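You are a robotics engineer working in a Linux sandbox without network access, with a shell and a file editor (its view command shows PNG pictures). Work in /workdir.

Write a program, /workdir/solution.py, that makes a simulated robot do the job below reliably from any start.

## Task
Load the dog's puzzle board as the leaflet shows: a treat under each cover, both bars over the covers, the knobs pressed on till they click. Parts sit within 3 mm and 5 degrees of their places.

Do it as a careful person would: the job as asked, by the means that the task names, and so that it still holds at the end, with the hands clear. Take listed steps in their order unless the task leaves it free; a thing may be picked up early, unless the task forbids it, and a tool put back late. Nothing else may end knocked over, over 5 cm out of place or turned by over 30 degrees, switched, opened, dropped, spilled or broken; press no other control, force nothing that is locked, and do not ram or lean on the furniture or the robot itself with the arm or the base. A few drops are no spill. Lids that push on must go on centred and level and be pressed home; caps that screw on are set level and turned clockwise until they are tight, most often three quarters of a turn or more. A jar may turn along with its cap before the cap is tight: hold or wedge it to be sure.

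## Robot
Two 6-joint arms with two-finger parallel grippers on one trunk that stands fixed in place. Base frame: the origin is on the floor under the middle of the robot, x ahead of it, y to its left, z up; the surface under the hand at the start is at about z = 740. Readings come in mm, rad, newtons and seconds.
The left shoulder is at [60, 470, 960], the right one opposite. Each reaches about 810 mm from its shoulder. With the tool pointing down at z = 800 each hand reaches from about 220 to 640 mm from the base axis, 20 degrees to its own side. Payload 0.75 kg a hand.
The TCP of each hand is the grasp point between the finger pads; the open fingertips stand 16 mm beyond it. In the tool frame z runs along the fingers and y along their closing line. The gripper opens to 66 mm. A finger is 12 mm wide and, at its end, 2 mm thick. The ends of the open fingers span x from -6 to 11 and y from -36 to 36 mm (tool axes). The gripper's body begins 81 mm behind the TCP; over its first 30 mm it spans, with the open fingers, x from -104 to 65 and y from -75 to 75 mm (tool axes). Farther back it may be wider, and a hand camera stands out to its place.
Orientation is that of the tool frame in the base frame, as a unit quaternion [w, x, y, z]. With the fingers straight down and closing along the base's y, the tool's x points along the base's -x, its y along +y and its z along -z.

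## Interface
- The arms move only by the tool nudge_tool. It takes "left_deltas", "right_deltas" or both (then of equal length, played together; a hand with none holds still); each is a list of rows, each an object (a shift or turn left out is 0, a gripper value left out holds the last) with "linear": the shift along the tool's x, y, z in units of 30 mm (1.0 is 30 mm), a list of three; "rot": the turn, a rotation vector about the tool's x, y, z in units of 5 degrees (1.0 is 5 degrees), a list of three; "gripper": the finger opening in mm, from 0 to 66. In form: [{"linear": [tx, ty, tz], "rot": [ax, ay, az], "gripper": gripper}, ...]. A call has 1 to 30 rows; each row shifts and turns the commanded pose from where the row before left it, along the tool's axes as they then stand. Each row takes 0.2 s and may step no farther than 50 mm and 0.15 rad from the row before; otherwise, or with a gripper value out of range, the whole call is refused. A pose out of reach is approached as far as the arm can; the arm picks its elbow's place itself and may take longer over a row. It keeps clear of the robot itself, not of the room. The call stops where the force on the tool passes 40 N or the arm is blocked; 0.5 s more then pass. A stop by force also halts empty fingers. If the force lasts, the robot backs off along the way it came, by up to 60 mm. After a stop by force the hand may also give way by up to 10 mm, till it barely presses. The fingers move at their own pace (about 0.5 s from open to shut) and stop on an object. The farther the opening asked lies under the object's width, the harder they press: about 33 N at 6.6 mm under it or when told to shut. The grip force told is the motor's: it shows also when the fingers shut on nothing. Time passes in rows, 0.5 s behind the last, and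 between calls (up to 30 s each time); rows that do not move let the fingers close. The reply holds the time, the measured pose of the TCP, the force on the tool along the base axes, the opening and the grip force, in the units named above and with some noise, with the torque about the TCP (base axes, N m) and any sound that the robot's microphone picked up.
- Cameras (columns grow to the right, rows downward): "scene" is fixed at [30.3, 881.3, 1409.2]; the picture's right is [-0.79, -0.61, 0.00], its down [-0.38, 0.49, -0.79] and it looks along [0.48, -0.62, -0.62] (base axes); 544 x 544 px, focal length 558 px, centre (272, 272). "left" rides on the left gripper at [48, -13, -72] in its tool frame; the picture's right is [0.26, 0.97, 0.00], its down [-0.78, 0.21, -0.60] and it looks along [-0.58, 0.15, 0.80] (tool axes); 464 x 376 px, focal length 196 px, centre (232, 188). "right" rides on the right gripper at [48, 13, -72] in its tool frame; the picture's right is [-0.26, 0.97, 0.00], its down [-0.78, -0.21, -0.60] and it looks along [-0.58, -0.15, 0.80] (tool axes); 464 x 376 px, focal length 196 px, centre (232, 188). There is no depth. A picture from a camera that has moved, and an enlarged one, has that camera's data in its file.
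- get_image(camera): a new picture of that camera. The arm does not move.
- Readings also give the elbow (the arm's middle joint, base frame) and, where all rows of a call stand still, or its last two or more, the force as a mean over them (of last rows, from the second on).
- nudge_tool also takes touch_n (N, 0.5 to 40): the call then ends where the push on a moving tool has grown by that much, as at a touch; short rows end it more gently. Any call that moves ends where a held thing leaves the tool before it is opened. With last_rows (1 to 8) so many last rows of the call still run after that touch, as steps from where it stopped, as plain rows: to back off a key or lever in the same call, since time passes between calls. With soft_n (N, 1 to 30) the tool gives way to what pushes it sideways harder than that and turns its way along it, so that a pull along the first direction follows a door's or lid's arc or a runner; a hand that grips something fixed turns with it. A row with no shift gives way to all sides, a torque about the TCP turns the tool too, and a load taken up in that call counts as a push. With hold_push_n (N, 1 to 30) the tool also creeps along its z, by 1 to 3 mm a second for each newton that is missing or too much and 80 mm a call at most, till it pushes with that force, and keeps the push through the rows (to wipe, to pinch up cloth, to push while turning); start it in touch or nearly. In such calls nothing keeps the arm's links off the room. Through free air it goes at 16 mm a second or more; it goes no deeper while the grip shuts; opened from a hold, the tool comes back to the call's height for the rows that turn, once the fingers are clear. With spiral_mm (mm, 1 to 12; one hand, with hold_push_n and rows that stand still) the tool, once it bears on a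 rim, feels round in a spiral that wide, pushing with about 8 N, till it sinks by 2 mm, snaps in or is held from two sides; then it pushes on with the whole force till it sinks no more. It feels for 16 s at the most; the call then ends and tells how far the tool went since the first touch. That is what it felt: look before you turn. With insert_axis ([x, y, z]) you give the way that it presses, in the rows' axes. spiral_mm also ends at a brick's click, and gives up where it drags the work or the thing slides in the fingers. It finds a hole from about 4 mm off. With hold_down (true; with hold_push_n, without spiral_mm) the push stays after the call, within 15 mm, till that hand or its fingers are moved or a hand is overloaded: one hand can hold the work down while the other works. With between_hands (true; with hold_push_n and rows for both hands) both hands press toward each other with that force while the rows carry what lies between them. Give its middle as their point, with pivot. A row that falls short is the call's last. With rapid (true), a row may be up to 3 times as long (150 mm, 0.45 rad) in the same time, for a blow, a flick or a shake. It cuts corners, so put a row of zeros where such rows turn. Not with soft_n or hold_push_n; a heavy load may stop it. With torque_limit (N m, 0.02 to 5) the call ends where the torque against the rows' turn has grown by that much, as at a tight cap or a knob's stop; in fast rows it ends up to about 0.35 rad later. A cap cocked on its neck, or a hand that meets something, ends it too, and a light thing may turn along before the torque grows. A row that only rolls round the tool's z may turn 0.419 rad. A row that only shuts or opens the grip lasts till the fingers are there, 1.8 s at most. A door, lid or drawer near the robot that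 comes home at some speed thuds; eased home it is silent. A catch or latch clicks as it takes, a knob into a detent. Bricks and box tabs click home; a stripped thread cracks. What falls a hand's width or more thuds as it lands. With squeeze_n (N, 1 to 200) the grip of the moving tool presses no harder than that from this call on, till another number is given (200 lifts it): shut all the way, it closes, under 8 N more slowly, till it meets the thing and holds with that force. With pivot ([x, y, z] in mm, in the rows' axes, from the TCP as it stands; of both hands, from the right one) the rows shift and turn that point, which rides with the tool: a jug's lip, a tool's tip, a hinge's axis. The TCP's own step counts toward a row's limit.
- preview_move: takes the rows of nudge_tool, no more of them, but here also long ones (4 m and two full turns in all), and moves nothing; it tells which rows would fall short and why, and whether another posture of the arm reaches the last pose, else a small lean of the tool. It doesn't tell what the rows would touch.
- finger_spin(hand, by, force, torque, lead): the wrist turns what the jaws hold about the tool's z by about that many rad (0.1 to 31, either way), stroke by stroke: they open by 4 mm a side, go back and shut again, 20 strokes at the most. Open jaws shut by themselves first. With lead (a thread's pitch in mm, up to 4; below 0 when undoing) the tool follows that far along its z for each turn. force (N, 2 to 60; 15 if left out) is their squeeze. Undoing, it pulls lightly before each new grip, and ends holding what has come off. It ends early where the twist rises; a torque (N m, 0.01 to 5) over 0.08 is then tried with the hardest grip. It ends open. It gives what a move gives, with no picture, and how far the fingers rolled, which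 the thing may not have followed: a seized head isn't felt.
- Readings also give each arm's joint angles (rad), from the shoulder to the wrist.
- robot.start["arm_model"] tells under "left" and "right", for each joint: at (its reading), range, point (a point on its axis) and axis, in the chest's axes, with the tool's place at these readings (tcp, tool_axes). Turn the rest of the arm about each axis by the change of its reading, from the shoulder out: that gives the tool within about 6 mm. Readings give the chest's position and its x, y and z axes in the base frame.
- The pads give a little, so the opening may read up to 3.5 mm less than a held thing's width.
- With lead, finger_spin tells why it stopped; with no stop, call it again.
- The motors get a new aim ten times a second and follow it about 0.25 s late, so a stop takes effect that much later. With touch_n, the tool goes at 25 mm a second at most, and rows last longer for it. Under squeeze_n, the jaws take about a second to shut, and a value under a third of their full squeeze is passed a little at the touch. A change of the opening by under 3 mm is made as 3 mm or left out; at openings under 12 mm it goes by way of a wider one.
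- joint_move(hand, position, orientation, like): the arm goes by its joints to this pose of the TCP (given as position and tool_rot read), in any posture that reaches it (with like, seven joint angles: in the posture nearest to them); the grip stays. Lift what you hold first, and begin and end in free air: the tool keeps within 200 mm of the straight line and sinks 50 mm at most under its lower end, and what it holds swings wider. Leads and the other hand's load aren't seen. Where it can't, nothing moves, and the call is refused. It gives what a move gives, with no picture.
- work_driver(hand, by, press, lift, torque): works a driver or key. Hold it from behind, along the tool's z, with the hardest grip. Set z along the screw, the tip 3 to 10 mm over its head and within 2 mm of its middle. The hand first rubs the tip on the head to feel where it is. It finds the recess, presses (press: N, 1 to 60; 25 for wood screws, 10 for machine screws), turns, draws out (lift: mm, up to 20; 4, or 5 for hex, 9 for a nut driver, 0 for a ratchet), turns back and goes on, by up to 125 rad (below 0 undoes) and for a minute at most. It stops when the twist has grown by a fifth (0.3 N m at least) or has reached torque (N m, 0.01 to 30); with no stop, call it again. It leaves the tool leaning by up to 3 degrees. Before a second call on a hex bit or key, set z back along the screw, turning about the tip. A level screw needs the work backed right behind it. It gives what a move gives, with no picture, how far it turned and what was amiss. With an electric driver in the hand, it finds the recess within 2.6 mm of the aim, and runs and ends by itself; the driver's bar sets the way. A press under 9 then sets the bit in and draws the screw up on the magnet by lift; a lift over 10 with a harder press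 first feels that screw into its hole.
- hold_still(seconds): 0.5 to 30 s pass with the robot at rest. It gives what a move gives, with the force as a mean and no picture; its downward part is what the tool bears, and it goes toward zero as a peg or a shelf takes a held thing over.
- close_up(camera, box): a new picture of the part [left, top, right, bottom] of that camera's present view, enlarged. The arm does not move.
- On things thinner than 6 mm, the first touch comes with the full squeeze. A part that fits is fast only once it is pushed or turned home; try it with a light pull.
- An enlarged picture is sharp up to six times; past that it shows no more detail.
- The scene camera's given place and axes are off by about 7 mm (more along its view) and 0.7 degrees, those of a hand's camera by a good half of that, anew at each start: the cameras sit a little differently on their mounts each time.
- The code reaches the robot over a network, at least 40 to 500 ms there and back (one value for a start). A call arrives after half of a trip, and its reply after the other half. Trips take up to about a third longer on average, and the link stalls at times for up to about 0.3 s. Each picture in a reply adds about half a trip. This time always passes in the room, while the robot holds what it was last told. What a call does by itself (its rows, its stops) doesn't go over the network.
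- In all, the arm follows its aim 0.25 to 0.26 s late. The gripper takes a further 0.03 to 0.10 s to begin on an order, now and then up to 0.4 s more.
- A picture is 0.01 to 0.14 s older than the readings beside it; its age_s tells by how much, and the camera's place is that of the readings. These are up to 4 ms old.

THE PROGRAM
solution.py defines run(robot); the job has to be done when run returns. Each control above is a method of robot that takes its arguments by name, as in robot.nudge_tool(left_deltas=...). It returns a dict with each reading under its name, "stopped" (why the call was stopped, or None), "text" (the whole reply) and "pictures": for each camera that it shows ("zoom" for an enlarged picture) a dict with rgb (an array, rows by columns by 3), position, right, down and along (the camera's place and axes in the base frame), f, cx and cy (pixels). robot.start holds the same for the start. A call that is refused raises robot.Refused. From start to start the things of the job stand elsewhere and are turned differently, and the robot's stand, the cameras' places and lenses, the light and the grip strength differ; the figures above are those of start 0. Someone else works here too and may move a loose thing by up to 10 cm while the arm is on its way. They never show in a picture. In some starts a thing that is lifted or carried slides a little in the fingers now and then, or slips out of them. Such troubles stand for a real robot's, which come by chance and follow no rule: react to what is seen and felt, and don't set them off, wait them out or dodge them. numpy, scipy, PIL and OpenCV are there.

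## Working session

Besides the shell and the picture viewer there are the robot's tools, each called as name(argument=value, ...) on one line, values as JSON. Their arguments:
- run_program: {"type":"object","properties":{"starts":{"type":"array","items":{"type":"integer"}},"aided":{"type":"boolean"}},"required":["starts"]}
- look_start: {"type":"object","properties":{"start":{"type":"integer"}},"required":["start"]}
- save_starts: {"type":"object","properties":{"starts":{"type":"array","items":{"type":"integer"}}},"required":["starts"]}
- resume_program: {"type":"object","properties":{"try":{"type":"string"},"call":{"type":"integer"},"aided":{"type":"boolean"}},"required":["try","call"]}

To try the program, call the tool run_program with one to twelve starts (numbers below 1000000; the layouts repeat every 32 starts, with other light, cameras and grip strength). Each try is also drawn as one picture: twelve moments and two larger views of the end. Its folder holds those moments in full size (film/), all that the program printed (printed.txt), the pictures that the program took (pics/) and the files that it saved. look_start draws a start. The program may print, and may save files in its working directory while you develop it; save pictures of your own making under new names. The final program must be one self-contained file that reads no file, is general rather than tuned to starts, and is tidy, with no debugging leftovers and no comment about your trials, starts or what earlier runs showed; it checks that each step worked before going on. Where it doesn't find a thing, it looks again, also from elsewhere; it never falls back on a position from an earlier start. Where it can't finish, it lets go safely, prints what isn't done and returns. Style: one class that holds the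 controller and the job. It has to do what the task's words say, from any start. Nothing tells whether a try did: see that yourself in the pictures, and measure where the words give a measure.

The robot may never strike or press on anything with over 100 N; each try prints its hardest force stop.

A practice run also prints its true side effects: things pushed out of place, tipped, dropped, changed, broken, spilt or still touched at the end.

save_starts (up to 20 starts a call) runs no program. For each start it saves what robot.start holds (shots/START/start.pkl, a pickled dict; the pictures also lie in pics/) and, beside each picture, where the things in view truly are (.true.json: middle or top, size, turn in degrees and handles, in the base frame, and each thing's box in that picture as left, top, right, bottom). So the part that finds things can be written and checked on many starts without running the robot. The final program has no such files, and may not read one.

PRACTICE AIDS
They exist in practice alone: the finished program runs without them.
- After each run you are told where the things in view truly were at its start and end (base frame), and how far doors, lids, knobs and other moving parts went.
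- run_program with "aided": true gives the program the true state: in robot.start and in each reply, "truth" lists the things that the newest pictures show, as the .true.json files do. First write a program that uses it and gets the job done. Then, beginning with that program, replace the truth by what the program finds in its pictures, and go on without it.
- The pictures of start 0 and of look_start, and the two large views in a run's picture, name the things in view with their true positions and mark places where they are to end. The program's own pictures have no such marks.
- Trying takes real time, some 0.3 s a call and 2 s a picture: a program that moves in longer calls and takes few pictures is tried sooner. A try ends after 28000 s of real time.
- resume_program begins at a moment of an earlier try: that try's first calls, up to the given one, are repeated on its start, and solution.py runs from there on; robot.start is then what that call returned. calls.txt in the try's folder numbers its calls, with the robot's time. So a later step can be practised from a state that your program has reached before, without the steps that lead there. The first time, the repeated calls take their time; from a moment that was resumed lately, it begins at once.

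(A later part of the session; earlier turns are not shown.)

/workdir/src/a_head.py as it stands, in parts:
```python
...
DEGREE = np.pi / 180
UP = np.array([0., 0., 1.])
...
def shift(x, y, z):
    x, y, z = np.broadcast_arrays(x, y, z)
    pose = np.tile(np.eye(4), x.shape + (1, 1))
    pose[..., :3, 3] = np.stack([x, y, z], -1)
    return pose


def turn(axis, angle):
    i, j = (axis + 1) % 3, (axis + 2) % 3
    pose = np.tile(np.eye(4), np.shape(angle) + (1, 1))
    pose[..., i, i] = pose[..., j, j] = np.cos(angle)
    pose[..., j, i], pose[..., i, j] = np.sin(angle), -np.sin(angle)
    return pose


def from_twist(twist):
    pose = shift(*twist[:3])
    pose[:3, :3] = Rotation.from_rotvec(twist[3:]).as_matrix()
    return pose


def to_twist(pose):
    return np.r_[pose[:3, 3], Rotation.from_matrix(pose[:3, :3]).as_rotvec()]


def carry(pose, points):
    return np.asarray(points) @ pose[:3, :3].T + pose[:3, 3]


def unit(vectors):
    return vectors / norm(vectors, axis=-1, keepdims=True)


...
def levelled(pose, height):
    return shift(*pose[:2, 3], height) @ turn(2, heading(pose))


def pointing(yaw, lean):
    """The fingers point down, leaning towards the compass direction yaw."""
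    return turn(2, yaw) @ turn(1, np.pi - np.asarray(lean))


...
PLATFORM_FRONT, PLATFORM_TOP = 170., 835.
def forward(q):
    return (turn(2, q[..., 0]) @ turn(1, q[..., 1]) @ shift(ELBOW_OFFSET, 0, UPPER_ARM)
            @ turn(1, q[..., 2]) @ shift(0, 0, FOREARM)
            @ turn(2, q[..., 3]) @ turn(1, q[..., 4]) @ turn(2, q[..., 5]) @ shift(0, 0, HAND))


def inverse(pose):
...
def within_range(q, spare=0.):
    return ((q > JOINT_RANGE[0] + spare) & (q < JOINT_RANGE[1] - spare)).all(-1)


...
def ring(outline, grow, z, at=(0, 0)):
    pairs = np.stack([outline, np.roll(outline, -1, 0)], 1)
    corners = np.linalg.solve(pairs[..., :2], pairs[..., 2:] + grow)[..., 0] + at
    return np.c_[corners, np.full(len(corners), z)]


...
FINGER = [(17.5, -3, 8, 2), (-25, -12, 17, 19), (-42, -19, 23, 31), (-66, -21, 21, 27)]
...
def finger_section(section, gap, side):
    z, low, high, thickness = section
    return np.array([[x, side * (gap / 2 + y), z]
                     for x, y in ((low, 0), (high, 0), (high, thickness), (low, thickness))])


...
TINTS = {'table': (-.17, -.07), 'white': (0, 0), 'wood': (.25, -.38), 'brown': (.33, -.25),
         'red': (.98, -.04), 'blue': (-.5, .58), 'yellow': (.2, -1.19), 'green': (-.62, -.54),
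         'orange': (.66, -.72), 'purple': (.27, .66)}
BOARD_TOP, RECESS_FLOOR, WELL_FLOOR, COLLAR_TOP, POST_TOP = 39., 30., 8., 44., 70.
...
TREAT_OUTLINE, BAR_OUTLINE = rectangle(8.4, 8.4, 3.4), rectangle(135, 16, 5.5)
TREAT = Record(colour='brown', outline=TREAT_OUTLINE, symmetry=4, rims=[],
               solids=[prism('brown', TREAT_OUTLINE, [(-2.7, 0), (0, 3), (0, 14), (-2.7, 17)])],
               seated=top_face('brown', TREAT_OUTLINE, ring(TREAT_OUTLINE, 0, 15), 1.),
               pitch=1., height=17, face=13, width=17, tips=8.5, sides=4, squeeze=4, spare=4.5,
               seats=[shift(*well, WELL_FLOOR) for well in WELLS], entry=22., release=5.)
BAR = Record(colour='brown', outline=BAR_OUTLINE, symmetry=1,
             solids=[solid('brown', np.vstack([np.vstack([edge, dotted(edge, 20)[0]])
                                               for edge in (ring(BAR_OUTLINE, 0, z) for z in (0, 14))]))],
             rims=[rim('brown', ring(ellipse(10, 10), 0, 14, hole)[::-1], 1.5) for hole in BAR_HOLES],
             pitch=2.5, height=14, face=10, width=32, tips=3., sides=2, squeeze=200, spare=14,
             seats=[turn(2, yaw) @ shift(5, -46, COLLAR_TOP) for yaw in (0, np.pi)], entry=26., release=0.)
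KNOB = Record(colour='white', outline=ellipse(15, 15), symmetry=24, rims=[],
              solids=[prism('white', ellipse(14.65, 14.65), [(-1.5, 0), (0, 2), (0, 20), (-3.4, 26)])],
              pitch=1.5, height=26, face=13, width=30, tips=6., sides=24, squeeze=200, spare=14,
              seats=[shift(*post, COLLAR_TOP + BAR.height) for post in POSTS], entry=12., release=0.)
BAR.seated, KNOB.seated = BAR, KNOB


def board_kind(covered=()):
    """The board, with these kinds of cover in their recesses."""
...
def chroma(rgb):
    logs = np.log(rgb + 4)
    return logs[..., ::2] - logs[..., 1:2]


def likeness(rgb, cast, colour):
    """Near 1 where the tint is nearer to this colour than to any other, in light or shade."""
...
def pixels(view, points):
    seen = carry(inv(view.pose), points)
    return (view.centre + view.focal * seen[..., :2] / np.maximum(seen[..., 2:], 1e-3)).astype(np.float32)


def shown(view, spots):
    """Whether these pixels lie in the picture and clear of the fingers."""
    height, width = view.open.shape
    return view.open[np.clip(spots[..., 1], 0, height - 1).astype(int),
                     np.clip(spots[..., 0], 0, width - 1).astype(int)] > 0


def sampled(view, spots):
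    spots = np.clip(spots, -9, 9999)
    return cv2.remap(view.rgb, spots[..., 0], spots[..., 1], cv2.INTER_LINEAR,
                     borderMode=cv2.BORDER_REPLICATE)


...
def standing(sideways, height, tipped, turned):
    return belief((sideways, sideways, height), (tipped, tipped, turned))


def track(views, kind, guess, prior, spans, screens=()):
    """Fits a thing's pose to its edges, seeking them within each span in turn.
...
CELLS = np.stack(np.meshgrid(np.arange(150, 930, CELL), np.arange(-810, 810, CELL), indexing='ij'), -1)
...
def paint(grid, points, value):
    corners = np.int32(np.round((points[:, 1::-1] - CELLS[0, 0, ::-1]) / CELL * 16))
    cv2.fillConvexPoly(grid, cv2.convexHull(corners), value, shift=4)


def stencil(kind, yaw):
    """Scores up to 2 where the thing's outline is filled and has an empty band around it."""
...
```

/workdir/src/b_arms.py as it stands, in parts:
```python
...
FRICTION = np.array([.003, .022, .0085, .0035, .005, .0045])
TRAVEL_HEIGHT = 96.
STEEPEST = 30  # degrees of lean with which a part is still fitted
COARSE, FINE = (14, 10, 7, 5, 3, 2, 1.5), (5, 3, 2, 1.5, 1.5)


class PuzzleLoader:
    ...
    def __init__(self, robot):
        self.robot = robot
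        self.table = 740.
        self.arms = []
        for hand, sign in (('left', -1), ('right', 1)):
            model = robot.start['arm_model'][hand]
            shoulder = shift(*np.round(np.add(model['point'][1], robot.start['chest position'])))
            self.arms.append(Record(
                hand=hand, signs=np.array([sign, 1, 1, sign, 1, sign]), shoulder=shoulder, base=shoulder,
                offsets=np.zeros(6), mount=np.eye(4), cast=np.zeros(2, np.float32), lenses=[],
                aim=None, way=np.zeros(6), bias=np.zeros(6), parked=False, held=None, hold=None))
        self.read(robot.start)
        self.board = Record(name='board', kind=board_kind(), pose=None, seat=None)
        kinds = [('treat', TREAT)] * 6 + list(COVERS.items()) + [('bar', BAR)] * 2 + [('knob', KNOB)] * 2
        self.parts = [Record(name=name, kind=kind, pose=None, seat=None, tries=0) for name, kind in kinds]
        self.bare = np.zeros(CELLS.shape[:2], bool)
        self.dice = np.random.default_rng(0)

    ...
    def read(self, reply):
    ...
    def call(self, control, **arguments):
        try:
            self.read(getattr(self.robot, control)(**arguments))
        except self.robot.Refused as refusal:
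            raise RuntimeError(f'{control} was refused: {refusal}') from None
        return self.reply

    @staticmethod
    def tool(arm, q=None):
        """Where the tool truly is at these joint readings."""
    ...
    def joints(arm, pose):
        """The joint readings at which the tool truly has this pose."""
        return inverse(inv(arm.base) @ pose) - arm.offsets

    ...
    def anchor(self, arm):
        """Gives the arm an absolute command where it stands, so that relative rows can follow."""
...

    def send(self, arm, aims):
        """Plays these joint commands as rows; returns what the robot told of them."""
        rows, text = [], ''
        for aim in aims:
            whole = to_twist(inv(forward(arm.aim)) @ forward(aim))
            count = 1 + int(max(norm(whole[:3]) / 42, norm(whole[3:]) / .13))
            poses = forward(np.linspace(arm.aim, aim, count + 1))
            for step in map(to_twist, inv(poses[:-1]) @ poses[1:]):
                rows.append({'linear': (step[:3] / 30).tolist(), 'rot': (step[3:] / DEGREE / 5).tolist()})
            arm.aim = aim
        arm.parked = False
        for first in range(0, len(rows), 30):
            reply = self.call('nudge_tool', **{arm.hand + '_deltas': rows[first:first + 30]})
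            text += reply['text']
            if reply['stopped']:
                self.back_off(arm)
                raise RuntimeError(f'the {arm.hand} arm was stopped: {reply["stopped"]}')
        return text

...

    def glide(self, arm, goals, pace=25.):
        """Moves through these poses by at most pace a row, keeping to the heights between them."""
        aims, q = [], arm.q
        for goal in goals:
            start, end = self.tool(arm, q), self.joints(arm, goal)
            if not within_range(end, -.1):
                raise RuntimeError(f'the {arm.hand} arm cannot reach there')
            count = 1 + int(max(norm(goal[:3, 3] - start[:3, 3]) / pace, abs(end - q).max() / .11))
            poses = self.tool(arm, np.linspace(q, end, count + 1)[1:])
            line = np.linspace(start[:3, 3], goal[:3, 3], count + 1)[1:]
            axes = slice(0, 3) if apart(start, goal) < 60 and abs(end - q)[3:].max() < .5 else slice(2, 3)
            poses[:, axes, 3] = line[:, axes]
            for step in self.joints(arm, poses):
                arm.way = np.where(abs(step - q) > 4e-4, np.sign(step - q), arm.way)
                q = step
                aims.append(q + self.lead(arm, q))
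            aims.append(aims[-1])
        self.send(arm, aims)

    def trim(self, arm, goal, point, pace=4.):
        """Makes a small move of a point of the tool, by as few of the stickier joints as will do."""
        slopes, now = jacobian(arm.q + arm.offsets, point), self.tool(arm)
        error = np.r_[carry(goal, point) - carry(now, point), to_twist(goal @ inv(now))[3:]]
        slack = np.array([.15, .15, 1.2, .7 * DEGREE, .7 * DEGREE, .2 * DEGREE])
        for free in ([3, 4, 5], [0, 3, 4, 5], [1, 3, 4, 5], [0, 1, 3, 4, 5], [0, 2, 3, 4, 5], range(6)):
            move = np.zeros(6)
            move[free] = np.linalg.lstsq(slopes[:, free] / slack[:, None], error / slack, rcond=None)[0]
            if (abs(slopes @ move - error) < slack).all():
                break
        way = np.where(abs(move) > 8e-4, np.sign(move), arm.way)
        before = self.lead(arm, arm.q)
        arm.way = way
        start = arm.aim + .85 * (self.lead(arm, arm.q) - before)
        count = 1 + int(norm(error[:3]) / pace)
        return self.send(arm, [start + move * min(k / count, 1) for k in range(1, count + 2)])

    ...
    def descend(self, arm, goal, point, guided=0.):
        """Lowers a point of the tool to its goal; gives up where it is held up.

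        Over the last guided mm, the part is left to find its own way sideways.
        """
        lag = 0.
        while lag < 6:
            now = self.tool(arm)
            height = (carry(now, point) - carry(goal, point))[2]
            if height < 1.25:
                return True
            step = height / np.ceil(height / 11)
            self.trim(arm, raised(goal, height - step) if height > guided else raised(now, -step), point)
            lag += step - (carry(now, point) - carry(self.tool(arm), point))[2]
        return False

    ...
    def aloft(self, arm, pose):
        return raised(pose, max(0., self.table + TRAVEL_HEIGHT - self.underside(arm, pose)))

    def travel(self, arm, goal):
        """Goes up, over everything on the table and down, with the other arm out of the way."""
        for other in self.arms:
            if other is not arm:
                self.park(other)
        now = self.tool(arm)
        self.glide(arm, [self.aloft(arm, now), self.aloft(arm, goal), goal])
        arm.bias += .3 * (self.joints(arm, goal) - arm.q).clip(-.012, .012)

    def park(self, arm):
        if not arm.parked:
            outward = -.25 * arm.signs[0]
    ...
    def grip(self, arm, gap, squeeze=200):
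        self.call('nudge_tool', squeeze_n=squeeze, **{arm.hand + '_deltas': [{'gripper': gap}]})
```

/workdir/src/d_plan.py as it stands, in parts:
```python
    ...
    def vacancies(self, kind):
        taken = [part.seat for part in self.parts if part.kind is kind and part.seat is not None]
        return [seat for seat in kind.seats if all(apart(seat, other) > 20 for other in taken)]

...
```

```bash
cd /workdir && python3 - <<'E'
import re
p='src/b_arms.py'; s=open(p).read()
def rep(a,b):
    global s
    assert s.count(a)==1,(s.count(a),a); s=s.replace(a,b)
rep('''        self.board = Record(name='board', kind=board_kind(), pose=None, seat=None)
''','''        self.board = Record(name='board', kind=board_kind(), pose=None, seat=None, lost=False)
''')
rep('''        self.parts = [Record(name=name, kind=kind, pose=None, seat=None, tries=0) for name, kind in kinds]
''','''        self.parts = [Record(name=name, kind=kind, pose=None, last=None, seat=None, done=False,
                             clicked=False, grasps=0, misses=0, looks=0) for name, kind in kinds]
        self.pressed = None
''')
rep('''        except self.robot.Refused as refusal:
            raise RuntimeError(f'{control} was refused: {refusal}') from None
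        return self.reply
''','''        except self.robot.Refused as refusal:
            raise RuntimeError(f'{control} was refused: {refusal}') from None
        if self.pressed and 'snap' in self.reply['text']:
            self.pressed.clicked = True
        return self.reply
''')
a=s.index('    def send(self, arm, aims):'); b=s.index('    def glide(self')
s=s[:a]+'''    def nudge(self, arm, rows, **options):
        """Plays these rows. A stop leaves the command unknown, so the arm is then anchored."""
        stop = self.call('nudge_tool', **{arm.hand + '_deltas': rows}, **options)['stopped']
        if stop and arm.held and 'left the tool' in stop:
            self.forget(self.release(arm))
        if stop or 'hold_push_n' in options:
            self.anchor(arm)
        return stop

    def send(self, arm, aims):
        """Plays these joint commands as rows."""
        rows = []
        for aim in aims:
            whole = to_twist(inv(forward(arm.aim)) @ forward(aim))
            count = 1 + int(max(norm(whole[:3]) / 42, norm(whole[3:]) / .13))
            poses = forward(np.linspace(arm.aim, aim, count + 1))
            for step in map(to_twist, inv(poses[:-1]) @ poses[1:]):
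                rows.append({'linear': (step[:3] / 30).tolist(), 'rot': (step[3:] / DEGREE / 5).tolist()})
            arm.aim = aim
        arm.parked = False
        for first in range(0, len(rows), 30):
            if stop := self.nudge(arm, rows[first:first + 30]):
                raise RuntimeError(f'the {arm.hand} arm was stopped: {stop}')

    def push(self, arm, force, slant=0., **options):
        """Bears down with this force, slanted towards the shoulder against the joints' friction."""
        tool = self.tool(arm)
        way = slant * unit((arm.shoulder - tool)[:3, 3] * [1, 1, 0]) - UP
        self.nudge(arm, [{}] * 6, hold_push_n=force, insert_axis=(unit(way) @ tool[:3, :3]).tolist(), **options)

'''+s[b:]
rep('''            if not within_range(end, -.1):
                raise RuntimeError(f'the {arm.hand} arm cannot reach there')
''','')
rep('''        aims, q = [], arm.q
        for goal in goals:
''','''        if not within_range(self.joints(arm, goals[-1]), -.1):
            raise RuntimeError(f'the {arm.hand} arm cannot reach there')
        aims, q = [], arm.q
        for goal in goals:
''')
rep("        return self.send(arm, [start + move","        self.send(arm, [start + move")
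rep('''        lag = 0.
        while lag < 6:
''','''        lag = 0.
        while lag < (5 if arm.force[2] > 6 else 13):
''')
rep('''        self.glide(arm, [self.aloft(arm, now), self.aloft(arm, goal), goal])
''','''        self.glide(arm, [self.aloft(arm, now), self.aloft(arm, goal), goal])
        if norm((goal - self.tool(arm))[:3, 3]) > 18:
            self.anchor(arm)
            raise RuntimeError(f'the {arm.hand} arm fell short')
''')
rep('''        self.call('nudge_tool', squeeze_n=squeeze, **{arm.hand + '_deltas': [{'gripper': gap}]})
''','''        self.nudge(arm, [{'gripper': gap}], squeeze_n=squeeze)

    def release(self, arm):
        """Books the held part as lying where the arm has it now."""
        part, arm.held = arm.held, None
        part.pose = self.tool(arm) @ arm.hold
        return part
''')
open(p,'w').write(s)

p='src/a_head.py'; s=open(p).read()
rep('''BAR.seated, KNOB.seated = BAR, KNOB
''','''BAR.seated, KNOB.seated = BAR, KNOB
BAR_ENDS = Record(outline=BAR_OUTLINE, solids=BAR.solids, rims=BAR.rims[::3], pitch=2.5)
BAR_MIDDLE = Record(outline=BAR_OUTLINE, solids=[], rims=BAR.rims[1:3], pitch=1.5)
''')
open(p,'w').write(s)
E
cat > src/c_sight.py <<'E'
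    # Seeing

    def look(self, arm):
        """Takes a picture with the hand's camera, whose place also tells the joints more finely."""
        picture = self.robot.get_image(camera=arm.hand)['pictures'][arm.hand]
        camera = shift(*picture['position'])
        camera[:3, :3] = Rotation.from_matrix(
            np.array([picture['right'], picture['down'], picture['along']]).T).as_matrix()
        arm.lenses.append(to_twist(inv(arm.shoulder @ forward(arm.q)) @ camera))
        arm.lens = from_twist(np.median(arm.lenses, 0))
        arm.q = inverse(inv(arm.shoulder) @ camera @ inv(arm.lens))
        view = Record(arm=arm, q=arm.q, gap=arm.gap, lens=arm.lens, focal=picture['f'],
                      centre=np.array([picture['cx'], picture['cy']]) - .5,
                      rgb=cv2.GaussianBlur(np.float32(picture['rgb']), (0, 0), .7))
        self.orient(view)
        return view

    def orient(self, view):
        """Works out where the camera stood and which pixels the fingers leave open."""
        tool = self.tool(view.arm, view.q)
        view.pose = tool @ view.arm.mount @ view.lens
        hidden = np.zeros(view.rgb.shape[:2], np.uint8)
        for side in (-1, 1):
            sections = [carry(tool, finger_section(section, view.gap, side)) for section in FINGER]
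            for pair in zip(sections, sections[1:]):
                spots = np.int32(np.clip(pixels(view, np.vstack(pair)), -9999, 9999))
                cv2.fillConvexPoly(hidden, cv2.convexHull(spots), 1)
        margin = 2 * int(view.focal / (90 if view.arm.offsets.any() else 16)) + 1
        view.open = np.pad(1 - cv2.dilate(hidden, np.ones((margin, margin)))[3:-3, 3:-3], 3)

    def from_above(self, view, height):
        """The picture laid out on the map, for that height, and the cells that it shows."""
        places = np.dstack([CELLS, np.full(CELLS.shape[:2], self.table + height)])
        spots = pixels(view, places)
        steep = unit(view.pose[:3, 3] - places)[..., 2] > .42
        return sampled(view, spots), shown(view, spots) & steep & (CELLS[..., 0] > PLATFORM_FRONT)

    def balance(self, arm, views):
        """Takes the camera's colour cast from the commonest tint before the robot, the table's."""
        middle = (abs(CELLS - [470, 0]) < [230, 520]).all(-1)
        tints = np.vstack([chroma(rgb[known & middle]) for rgb, known in
                           (self.from_above(view, 0) for view in views)])
        tint = np.median(tints, 0)
        for reach in (.3, .15, .08, .05, .05):
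            tint = np.median(tints[norm(tints - tint, axis=1) < reach], 0)
        arm.cast = np.float32(tint - TINTS['table'])

    def note_bare(self, view):
        rgb, known = self.from_above(view, 0)
        self.bare |= known & (likeness(rgb, view.arm.cast, 'table') > .5)

    def things(self, without=None):
        """The things whose place is known, brought up to date with the board and the hands."""
        for part in self.parts:
            if part.seat is not None:
                part.pose = self.board.pose @ part.seat
        for arm in self.arms:
            if arm.held:
                arm.held.pose = self.tool(arm) @ arm.hold
        return [thing for thing in [self.board] + self.parts
                if thing is not without and thing.pose is not None]

    def screens(self, thing):
        """The other things that may stand between a camera and this one."""
        return [other for other in self.things(thing)
                if thing is not self.board or other.seat is None or other.kind.width > 20]

    def spot(self, view, kind, level=0., prior=standing(30, 1.5, 1, 30)):
        """Every fit of this kind of thing that the view bears out, standing level above the table."""
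        rgb, known = self.from_above(view, level + kind.face)
        signal = np.float32(known * (2 * likeness(rgb, view.arm.cast, kind.colour) - 1))
        long = kind.symmetry == 1
        yaws = np.arange(0, np.pi, 5 * DEGREE) if long else np.arange(0, 2 * np.pi / kind.symmetry, .35)
        if not hasattr(kind, 'stencils'):
            kind.stencils = [stencil(kind, yaw) for yaw in yaws]
        scores = np.array([cv2.filter2D(signal, -1, pattern, borderType=cv2.BORDER_CONSTANT)
                           for pattern in kind.stencils])
        fits = []
        for _ in range(10):
            k, i, j = np.unravel_index(scores.argmax(), scores.shape)
            if scores[k, i, j] < .8:
                break
            place = shift(*CELLS[i, j], self.table + level)
            tries = [yaws[k], yaws[k] + np.pi] if long else yaws
            spans = COARSE[2 * (kind is TREAT):]
            screens = [thing for thing in self.things() if thing.seat is not None and thing.kind is BAR]
            fits.append(max((track([view], kind, place @ turn(2, yaw), prior, spans, screens) for yaw in tries),
                            key=lambda fit: fit.score))
            taken = np.zeros(known.shape, np.uint8)
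            paint(taken, carry(place @ turn(2, yaws[k]), ring(kind.outline, 16, 0) * (1 + .4 * long)), 1)
            scores[:, taken > 0] = 0
        return [fit for fit in fits if fit.score > .7 and fit.share > .5 - .25 * bool(screens)]

    def take_stock(self, views, levels=(0.,)):
        """Gives a pose to each missing part that these views show."""
        for kind in {id(part.kind): part.kind for part in self.parts if part.pose is None}.values():
            fits = [fit for view in views for level in levels
                    for fit in self.spot(view, kind, level + 4 * (kind is TREAT and not level))]
            for fit in sorted(fits, key=lambda fit: -fit.score - .2 * min(fit.share, 1)):
                missing = [part for part in self.parts if part.kind is kind and part.pose is None]
                if missing and self.plausible(kind, fit.pose):
                    missing[0].pose = self.right_way_round(views, fit.pose) if kind is BAR else fit.pose

    def plausible(self, kind, pose):
        """Whether a new find is not just a piece of something that is known."""
        middle = carry(pose, [0, 0, kind.face / 2])
        for other in self.things():
            inside = carry(inv(other.pose), middle)
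            beyond = (other.kind.outline[:, :2] @ inside[:2] - other.kind.outline[:, 2]).max()
            if beyond < 7 and -7 < inside[2] < other.kind.face + 3:
                return False
        return True

    @staticmethod
    def right_way_round(views, pose):
        """A bar's pose with its uneven middle holes where the views show them; None if they don't."""
        ways, scores = turn(2, np.array([0, np.pi])), np.zeros(2)
        for view in views:
            fit = track([view], BAR_ENDS, pose, standing(5, 1.5, .5, 3), COARSE[2:])
            if fit.visible > .9 and fit.score > .75:
                scores += [track([view], BAR_MIDDLE, fit.pose @ way, standing(*[.01] * 4), (2.5,)).score
                           for way in ways]
        return pose @ ways[scores.argmax()] if np.ptp(scores) > .35 else None

    @staticmethod
    def forget(part):
        part.last, part.pose, part.seat, part.looks = part.pose[:3, 3], None, None, 0

    def refit(self, views, thing, prior, least=.7, looks=None):
        """Measures a thing anew, near where it should be; tells whether it is there."""
        screens = self.screens(thing)
        fit = track(views, looks or thing.kind, thing.pose, prior, FINE, screens)
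        if fit.score < .88:
            fit = max(fit, track(views, looks or thing.kind, thing.pose, prior, COARSE, screens),
                      key=lambda fit: fit.score)
        if fit.score > least:
            thing.pose = fit.pose
        return fit.score > least

    def refit_board(self, view):
        self.board.pose = levelled(self.board.pose, self.table)
        self.board.lost = not self.refit([view], self.board, standing(8, .7, .25, 3), .55)
        if self.board.lost:
            raise RuntimeError('the board is not where it was')

    def viewpoint(self, arm, target, swing, elevation, distance, roll):
        """The tool pose from which the camera sees the target, above the fingers in its picture."""
        bearing = swing + np.arctan2(*(target - arm.shoulder[:3, 3])[1::-1])
        lens = arm.lens[:3, 3]
        ray = unit(np.array([-.27, -lens[1] / 150, 1.]))
        pose = pointing(bearing, np.pi / 2 - elevation - np.arcsin(-ray[0])) @ turn(2, roll)
        return shift(*target) @ pose @ shift(*-(lens + distance * ray))

    def circle(self, target, distance, rolls):
        """Yields views of the target from different sides, as steep as an arm can take them."""
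        arm = next((arm for arm in self.arms if arm.held), None) or min(
            self.arms, key=lambda arm: norm(target - arm.shoulder[:3, 3]) + 90 * arm.parked)
        for roll in sorted(rolls, key=lambda roll: roll * arm.q[5] * -1):
            roll += self.dice.uniform(-.2, .2)
            for elevation in np.arange(80, 20, -5) * DEGREE:
                pose = self.aloft(arm, self.viewpoint(arm, target, 0, elevation, distance, roll))
                if within_range(self.joints(arm, pose), .12) and pose[0, 3] < FARTHEST_VIEW:
                    self.travel(arm, pose)
                    if not arm.held and arm.gap < 60:
                        self.grip(arm, 66)
                    yield self.look(arm)
                    break

    def sweep(self, arm, twist=0.):
        """Pictures of all the table that lies within this arm's reach."""
        views = []
        for radius, lean, bearings in ((400, -5, (-.25, .4, 1.)), (520, 25, (.85, .35, -.1))):
            for bearing in bearings:
                swing = turn(2, arm.signs[0] * (bearing + twist / 2))
                self.travel(arm, arm.shoulder @ swing @ shift(radius, 0, 20) @ pointing(twist, lean * DEGREE))
                if arm.gap < 60:
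                    self.grip(arm, 66)
                views.append(self.look(arm))
        return views

    def search(self, part):
        """Looks for a missing part where it was last, and at every third try all over the table."""
        part.looks += 1
        if part.last is not None and part.looks % 3:
            target = np.r_[part.last[:2] + self.dice.uniform(-40, 40, 2) * (part.looks > 1), self.table + 20]
            views = list(self.circle(target, 310 if part.kind is BAR else 240, (-1.1, 0, 1.1)))
        else:
            views = [view for arm in self.arms for view in self.sweep(arm, self.dice.uniform(-.5, .5))]
        for other in self.things(self.board):
            if other.seat is None:
                fits = [track([view], other.kind, other.pose, standing(4, 2, 1, 6), FINE, self.screens(other))
                        for view in views]
                if max((fit.score for fit in fits if fit.visible > .7), default=1) < .55:
                    self.forget(other)
        for view in views:
            self.notice_treats(view)
        self.take_stock(views, (0, BOARD_TOP, BOARD_TOP + 4))

    def notice_treats(self, view):
        """Counts the treats that the view shows in wells taken for empty; tells whether there were any."""
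        held = [arm.held for arm in self.arms if arm.held]
        loose = [part for part in self.parts if part.kind is TREAT and part.seat is None
                 and not any(part is other for other in held)]
        fits = [(seat, track([view], TREAT.seated, self.board.pose @ seat, standing(4, 2, 1, 20), COARSE[2:], held))
                for seat in self.vacancies(TREAT) if norm((self.board.pose @ seat - view.pose)[:3, 3]) < 280]
        filled = [seat for seat, fit in fits if fit.score > .8 and fit.share > .72]
        for seat, part in zip(filled, sorted(loose, key=lambda part: part.pose is not None)):
            part.seat, part.pose, part.done = seat, self.board.pose @ seat, True
        return bool(filled and loose)

    def find_board(self, views, prior=standing(30, 1.5, 1, 30)):
        fits = [fit for view in views for fit in self.spot(view, self.board.kind, prior=prior)]
        if not fits:
            raise RuntimeError('the board is not to be seen')
        self.board.pose = max(fits, key=lambda fit: fit.score + .05 * fit.share).pose
        self.board.lost = False

    def regain_board(self):
        view = next(self.circle(self.board.pose[:3, 3], 320, [self.dice.uniform(-1, 1)]), None)
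        if view is None:
            raise RuntimeError('the board is out of sight')
        self.note_bare(view)
        if self.refit([view], self.board, standing(10, 1.5, .5, 5), .75):
            self.board.lost = False
        else:
            self.find_board([view])

    def study_board(self, arm, count=8):
        """Views the board from the most varied postures, and fits it in each view."""
        target = carry(self.board.pose, [0, 0, BOARD_TOP])
        poses = np.array([self.viewpoint(arm, target, swing, elevation * DEGREE, distance, roll)
                          for swing in (-.9, -.45, 0, .45, .9) for elevation in (42, 55, 70, 85)
                          for distance in (230, 280) for roll in (-1.1, -.5, 0, .5, 1.1)])
        postures = self.joints(arm, poses)
        usable = (within_range(postures, .15) & (poses[:, 2, 3] > self.table + 125)
                  & (poses[:, 0, 3] < FARTHEST_VIEW))
        poses, postures = poses[usable], postures[usable] * [2, 1.5, 1, 1.5, 1.5, .7]
        chosen = [norm(postures - postures.mean(0), axis=1).argmin()]
        while len(chosen) < count:
            chosen.append(norm(postures[:, None] - postures[chosen], axis=2).min(1).argmax())
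        sightings = []
        for k in chosen[:1] + sorted(chosen[1:], key=lambda k: postures[k, 5]):
            self.travel(arm, poses[k])
            view = self.look(arm)
            guesses = [fit.pose for fit in self.spot(view, self.board.kind, prior=UNCALIBRATED)]
            fits = [track([view], self.board.kind, guess, standing(30, 30, 5, 5), (20,) + COARSE)
                    for guess in guesses + [self.board.pose]]
            fit = max(fits, key=lambda fit: fit.score)
            if fit.score > .8 and fit.share > .6:
                doubt = inv(fit.info) + np.diag([.3] * 3 + [.001] * 3) ** 2
                sightings.append(Record(view=view, camera=inv(fit.pose) @ view.pose,
                                        weight=inv(np.linalg.cholesky(doubt))))
        return sightings

    def calibrate(self, sightings):
        """Fits joint offsets and camera mounts so that all sightings show one level board."""
        rough = levelled(self.board.pose, self.table)
        doubt = np.r_[50, 50, 4, .2, np.tile(np.r_[[.02, .008, .008, .04, .04, .04], [3.5] * 3, [.005] * 5], 2)]

        def misses(values):
            self.board.pose = rough @ shift(*values[:3]) @ turn(2, values[3])
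            for arm, own in zip(self.arms, values[4:].reshape(2, -1)):
                arm.offsets, arm.mount = own[:6], from_twist(own[6:12])
                arm.base = arm.shoulder @ turn(0, own[12]) @ turn(1, own[13])
            return np.array([s.weight @ to_twist(s.camera @ inv(
                self.tool(s.view.arm, s.view.q) @ s.view.arm.mount @ s.view.lens) @ self.board.pose)
                for s in sightings])

        best = least_squares(lambda x: np.r_[misses(x * doubt).ravel(), x], np.zeros(len(doubt)),
                             loss='soft_l1', f_scale=3).x
        agree = norm(misses(best * doubt), axis=1) < 8
        self.table = self.board.pose[2, 3]
        return all(sum(ok for ok, s in zip(agree, sightings) if s.view.arm is arm) >= 6 for arm in self.arms)

    def survey(self):
        """Calibrates the arms on the board and finds the parts."""
        views, twist = [], self.dice.uniform(-.3, .3) * bool(self.arms[0].lenses)
        for arm in self.arms:
            self.anchor(arm)
        for arm in self.arms:
            own = self.sweep(arm, twist)
            self.balance(arm, own)
            views += own
        self.find_board(views, UNCALIBRATED)
        sightings = [sighting for arm in self.arms[::-1] for sighting in self.study_board(arm)]
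        if not (sightings and self.calibrate(sightings)):
            raise RuntimeError('the views of the board do not agree')
        views += [sighting.view for sighting in sightings]
        for view in views:
            self.orient(view)
            self.note_bare(view)
        self.take_stock(views)

E
python3 - <<'E'
p='/workdir/src/b_arms.py'; s=open(p).read()
s=s.replace('''TRAVEL_HEIGHT = 96.
''','''TRAVEL_HEIGHT = 96.
FARTHEST_VIEW = 580.  # keeps the hand short of the leaflet
''').replace('''(5, 3, 2, 1.5, 1.5)
''','''(5, 3, 2, 1.5, 1.5)
UNCALIBRATED = standing(30, 15, 4, 30)
''')
open(p,'w').write(s)
E
```

```text
(no output)
```

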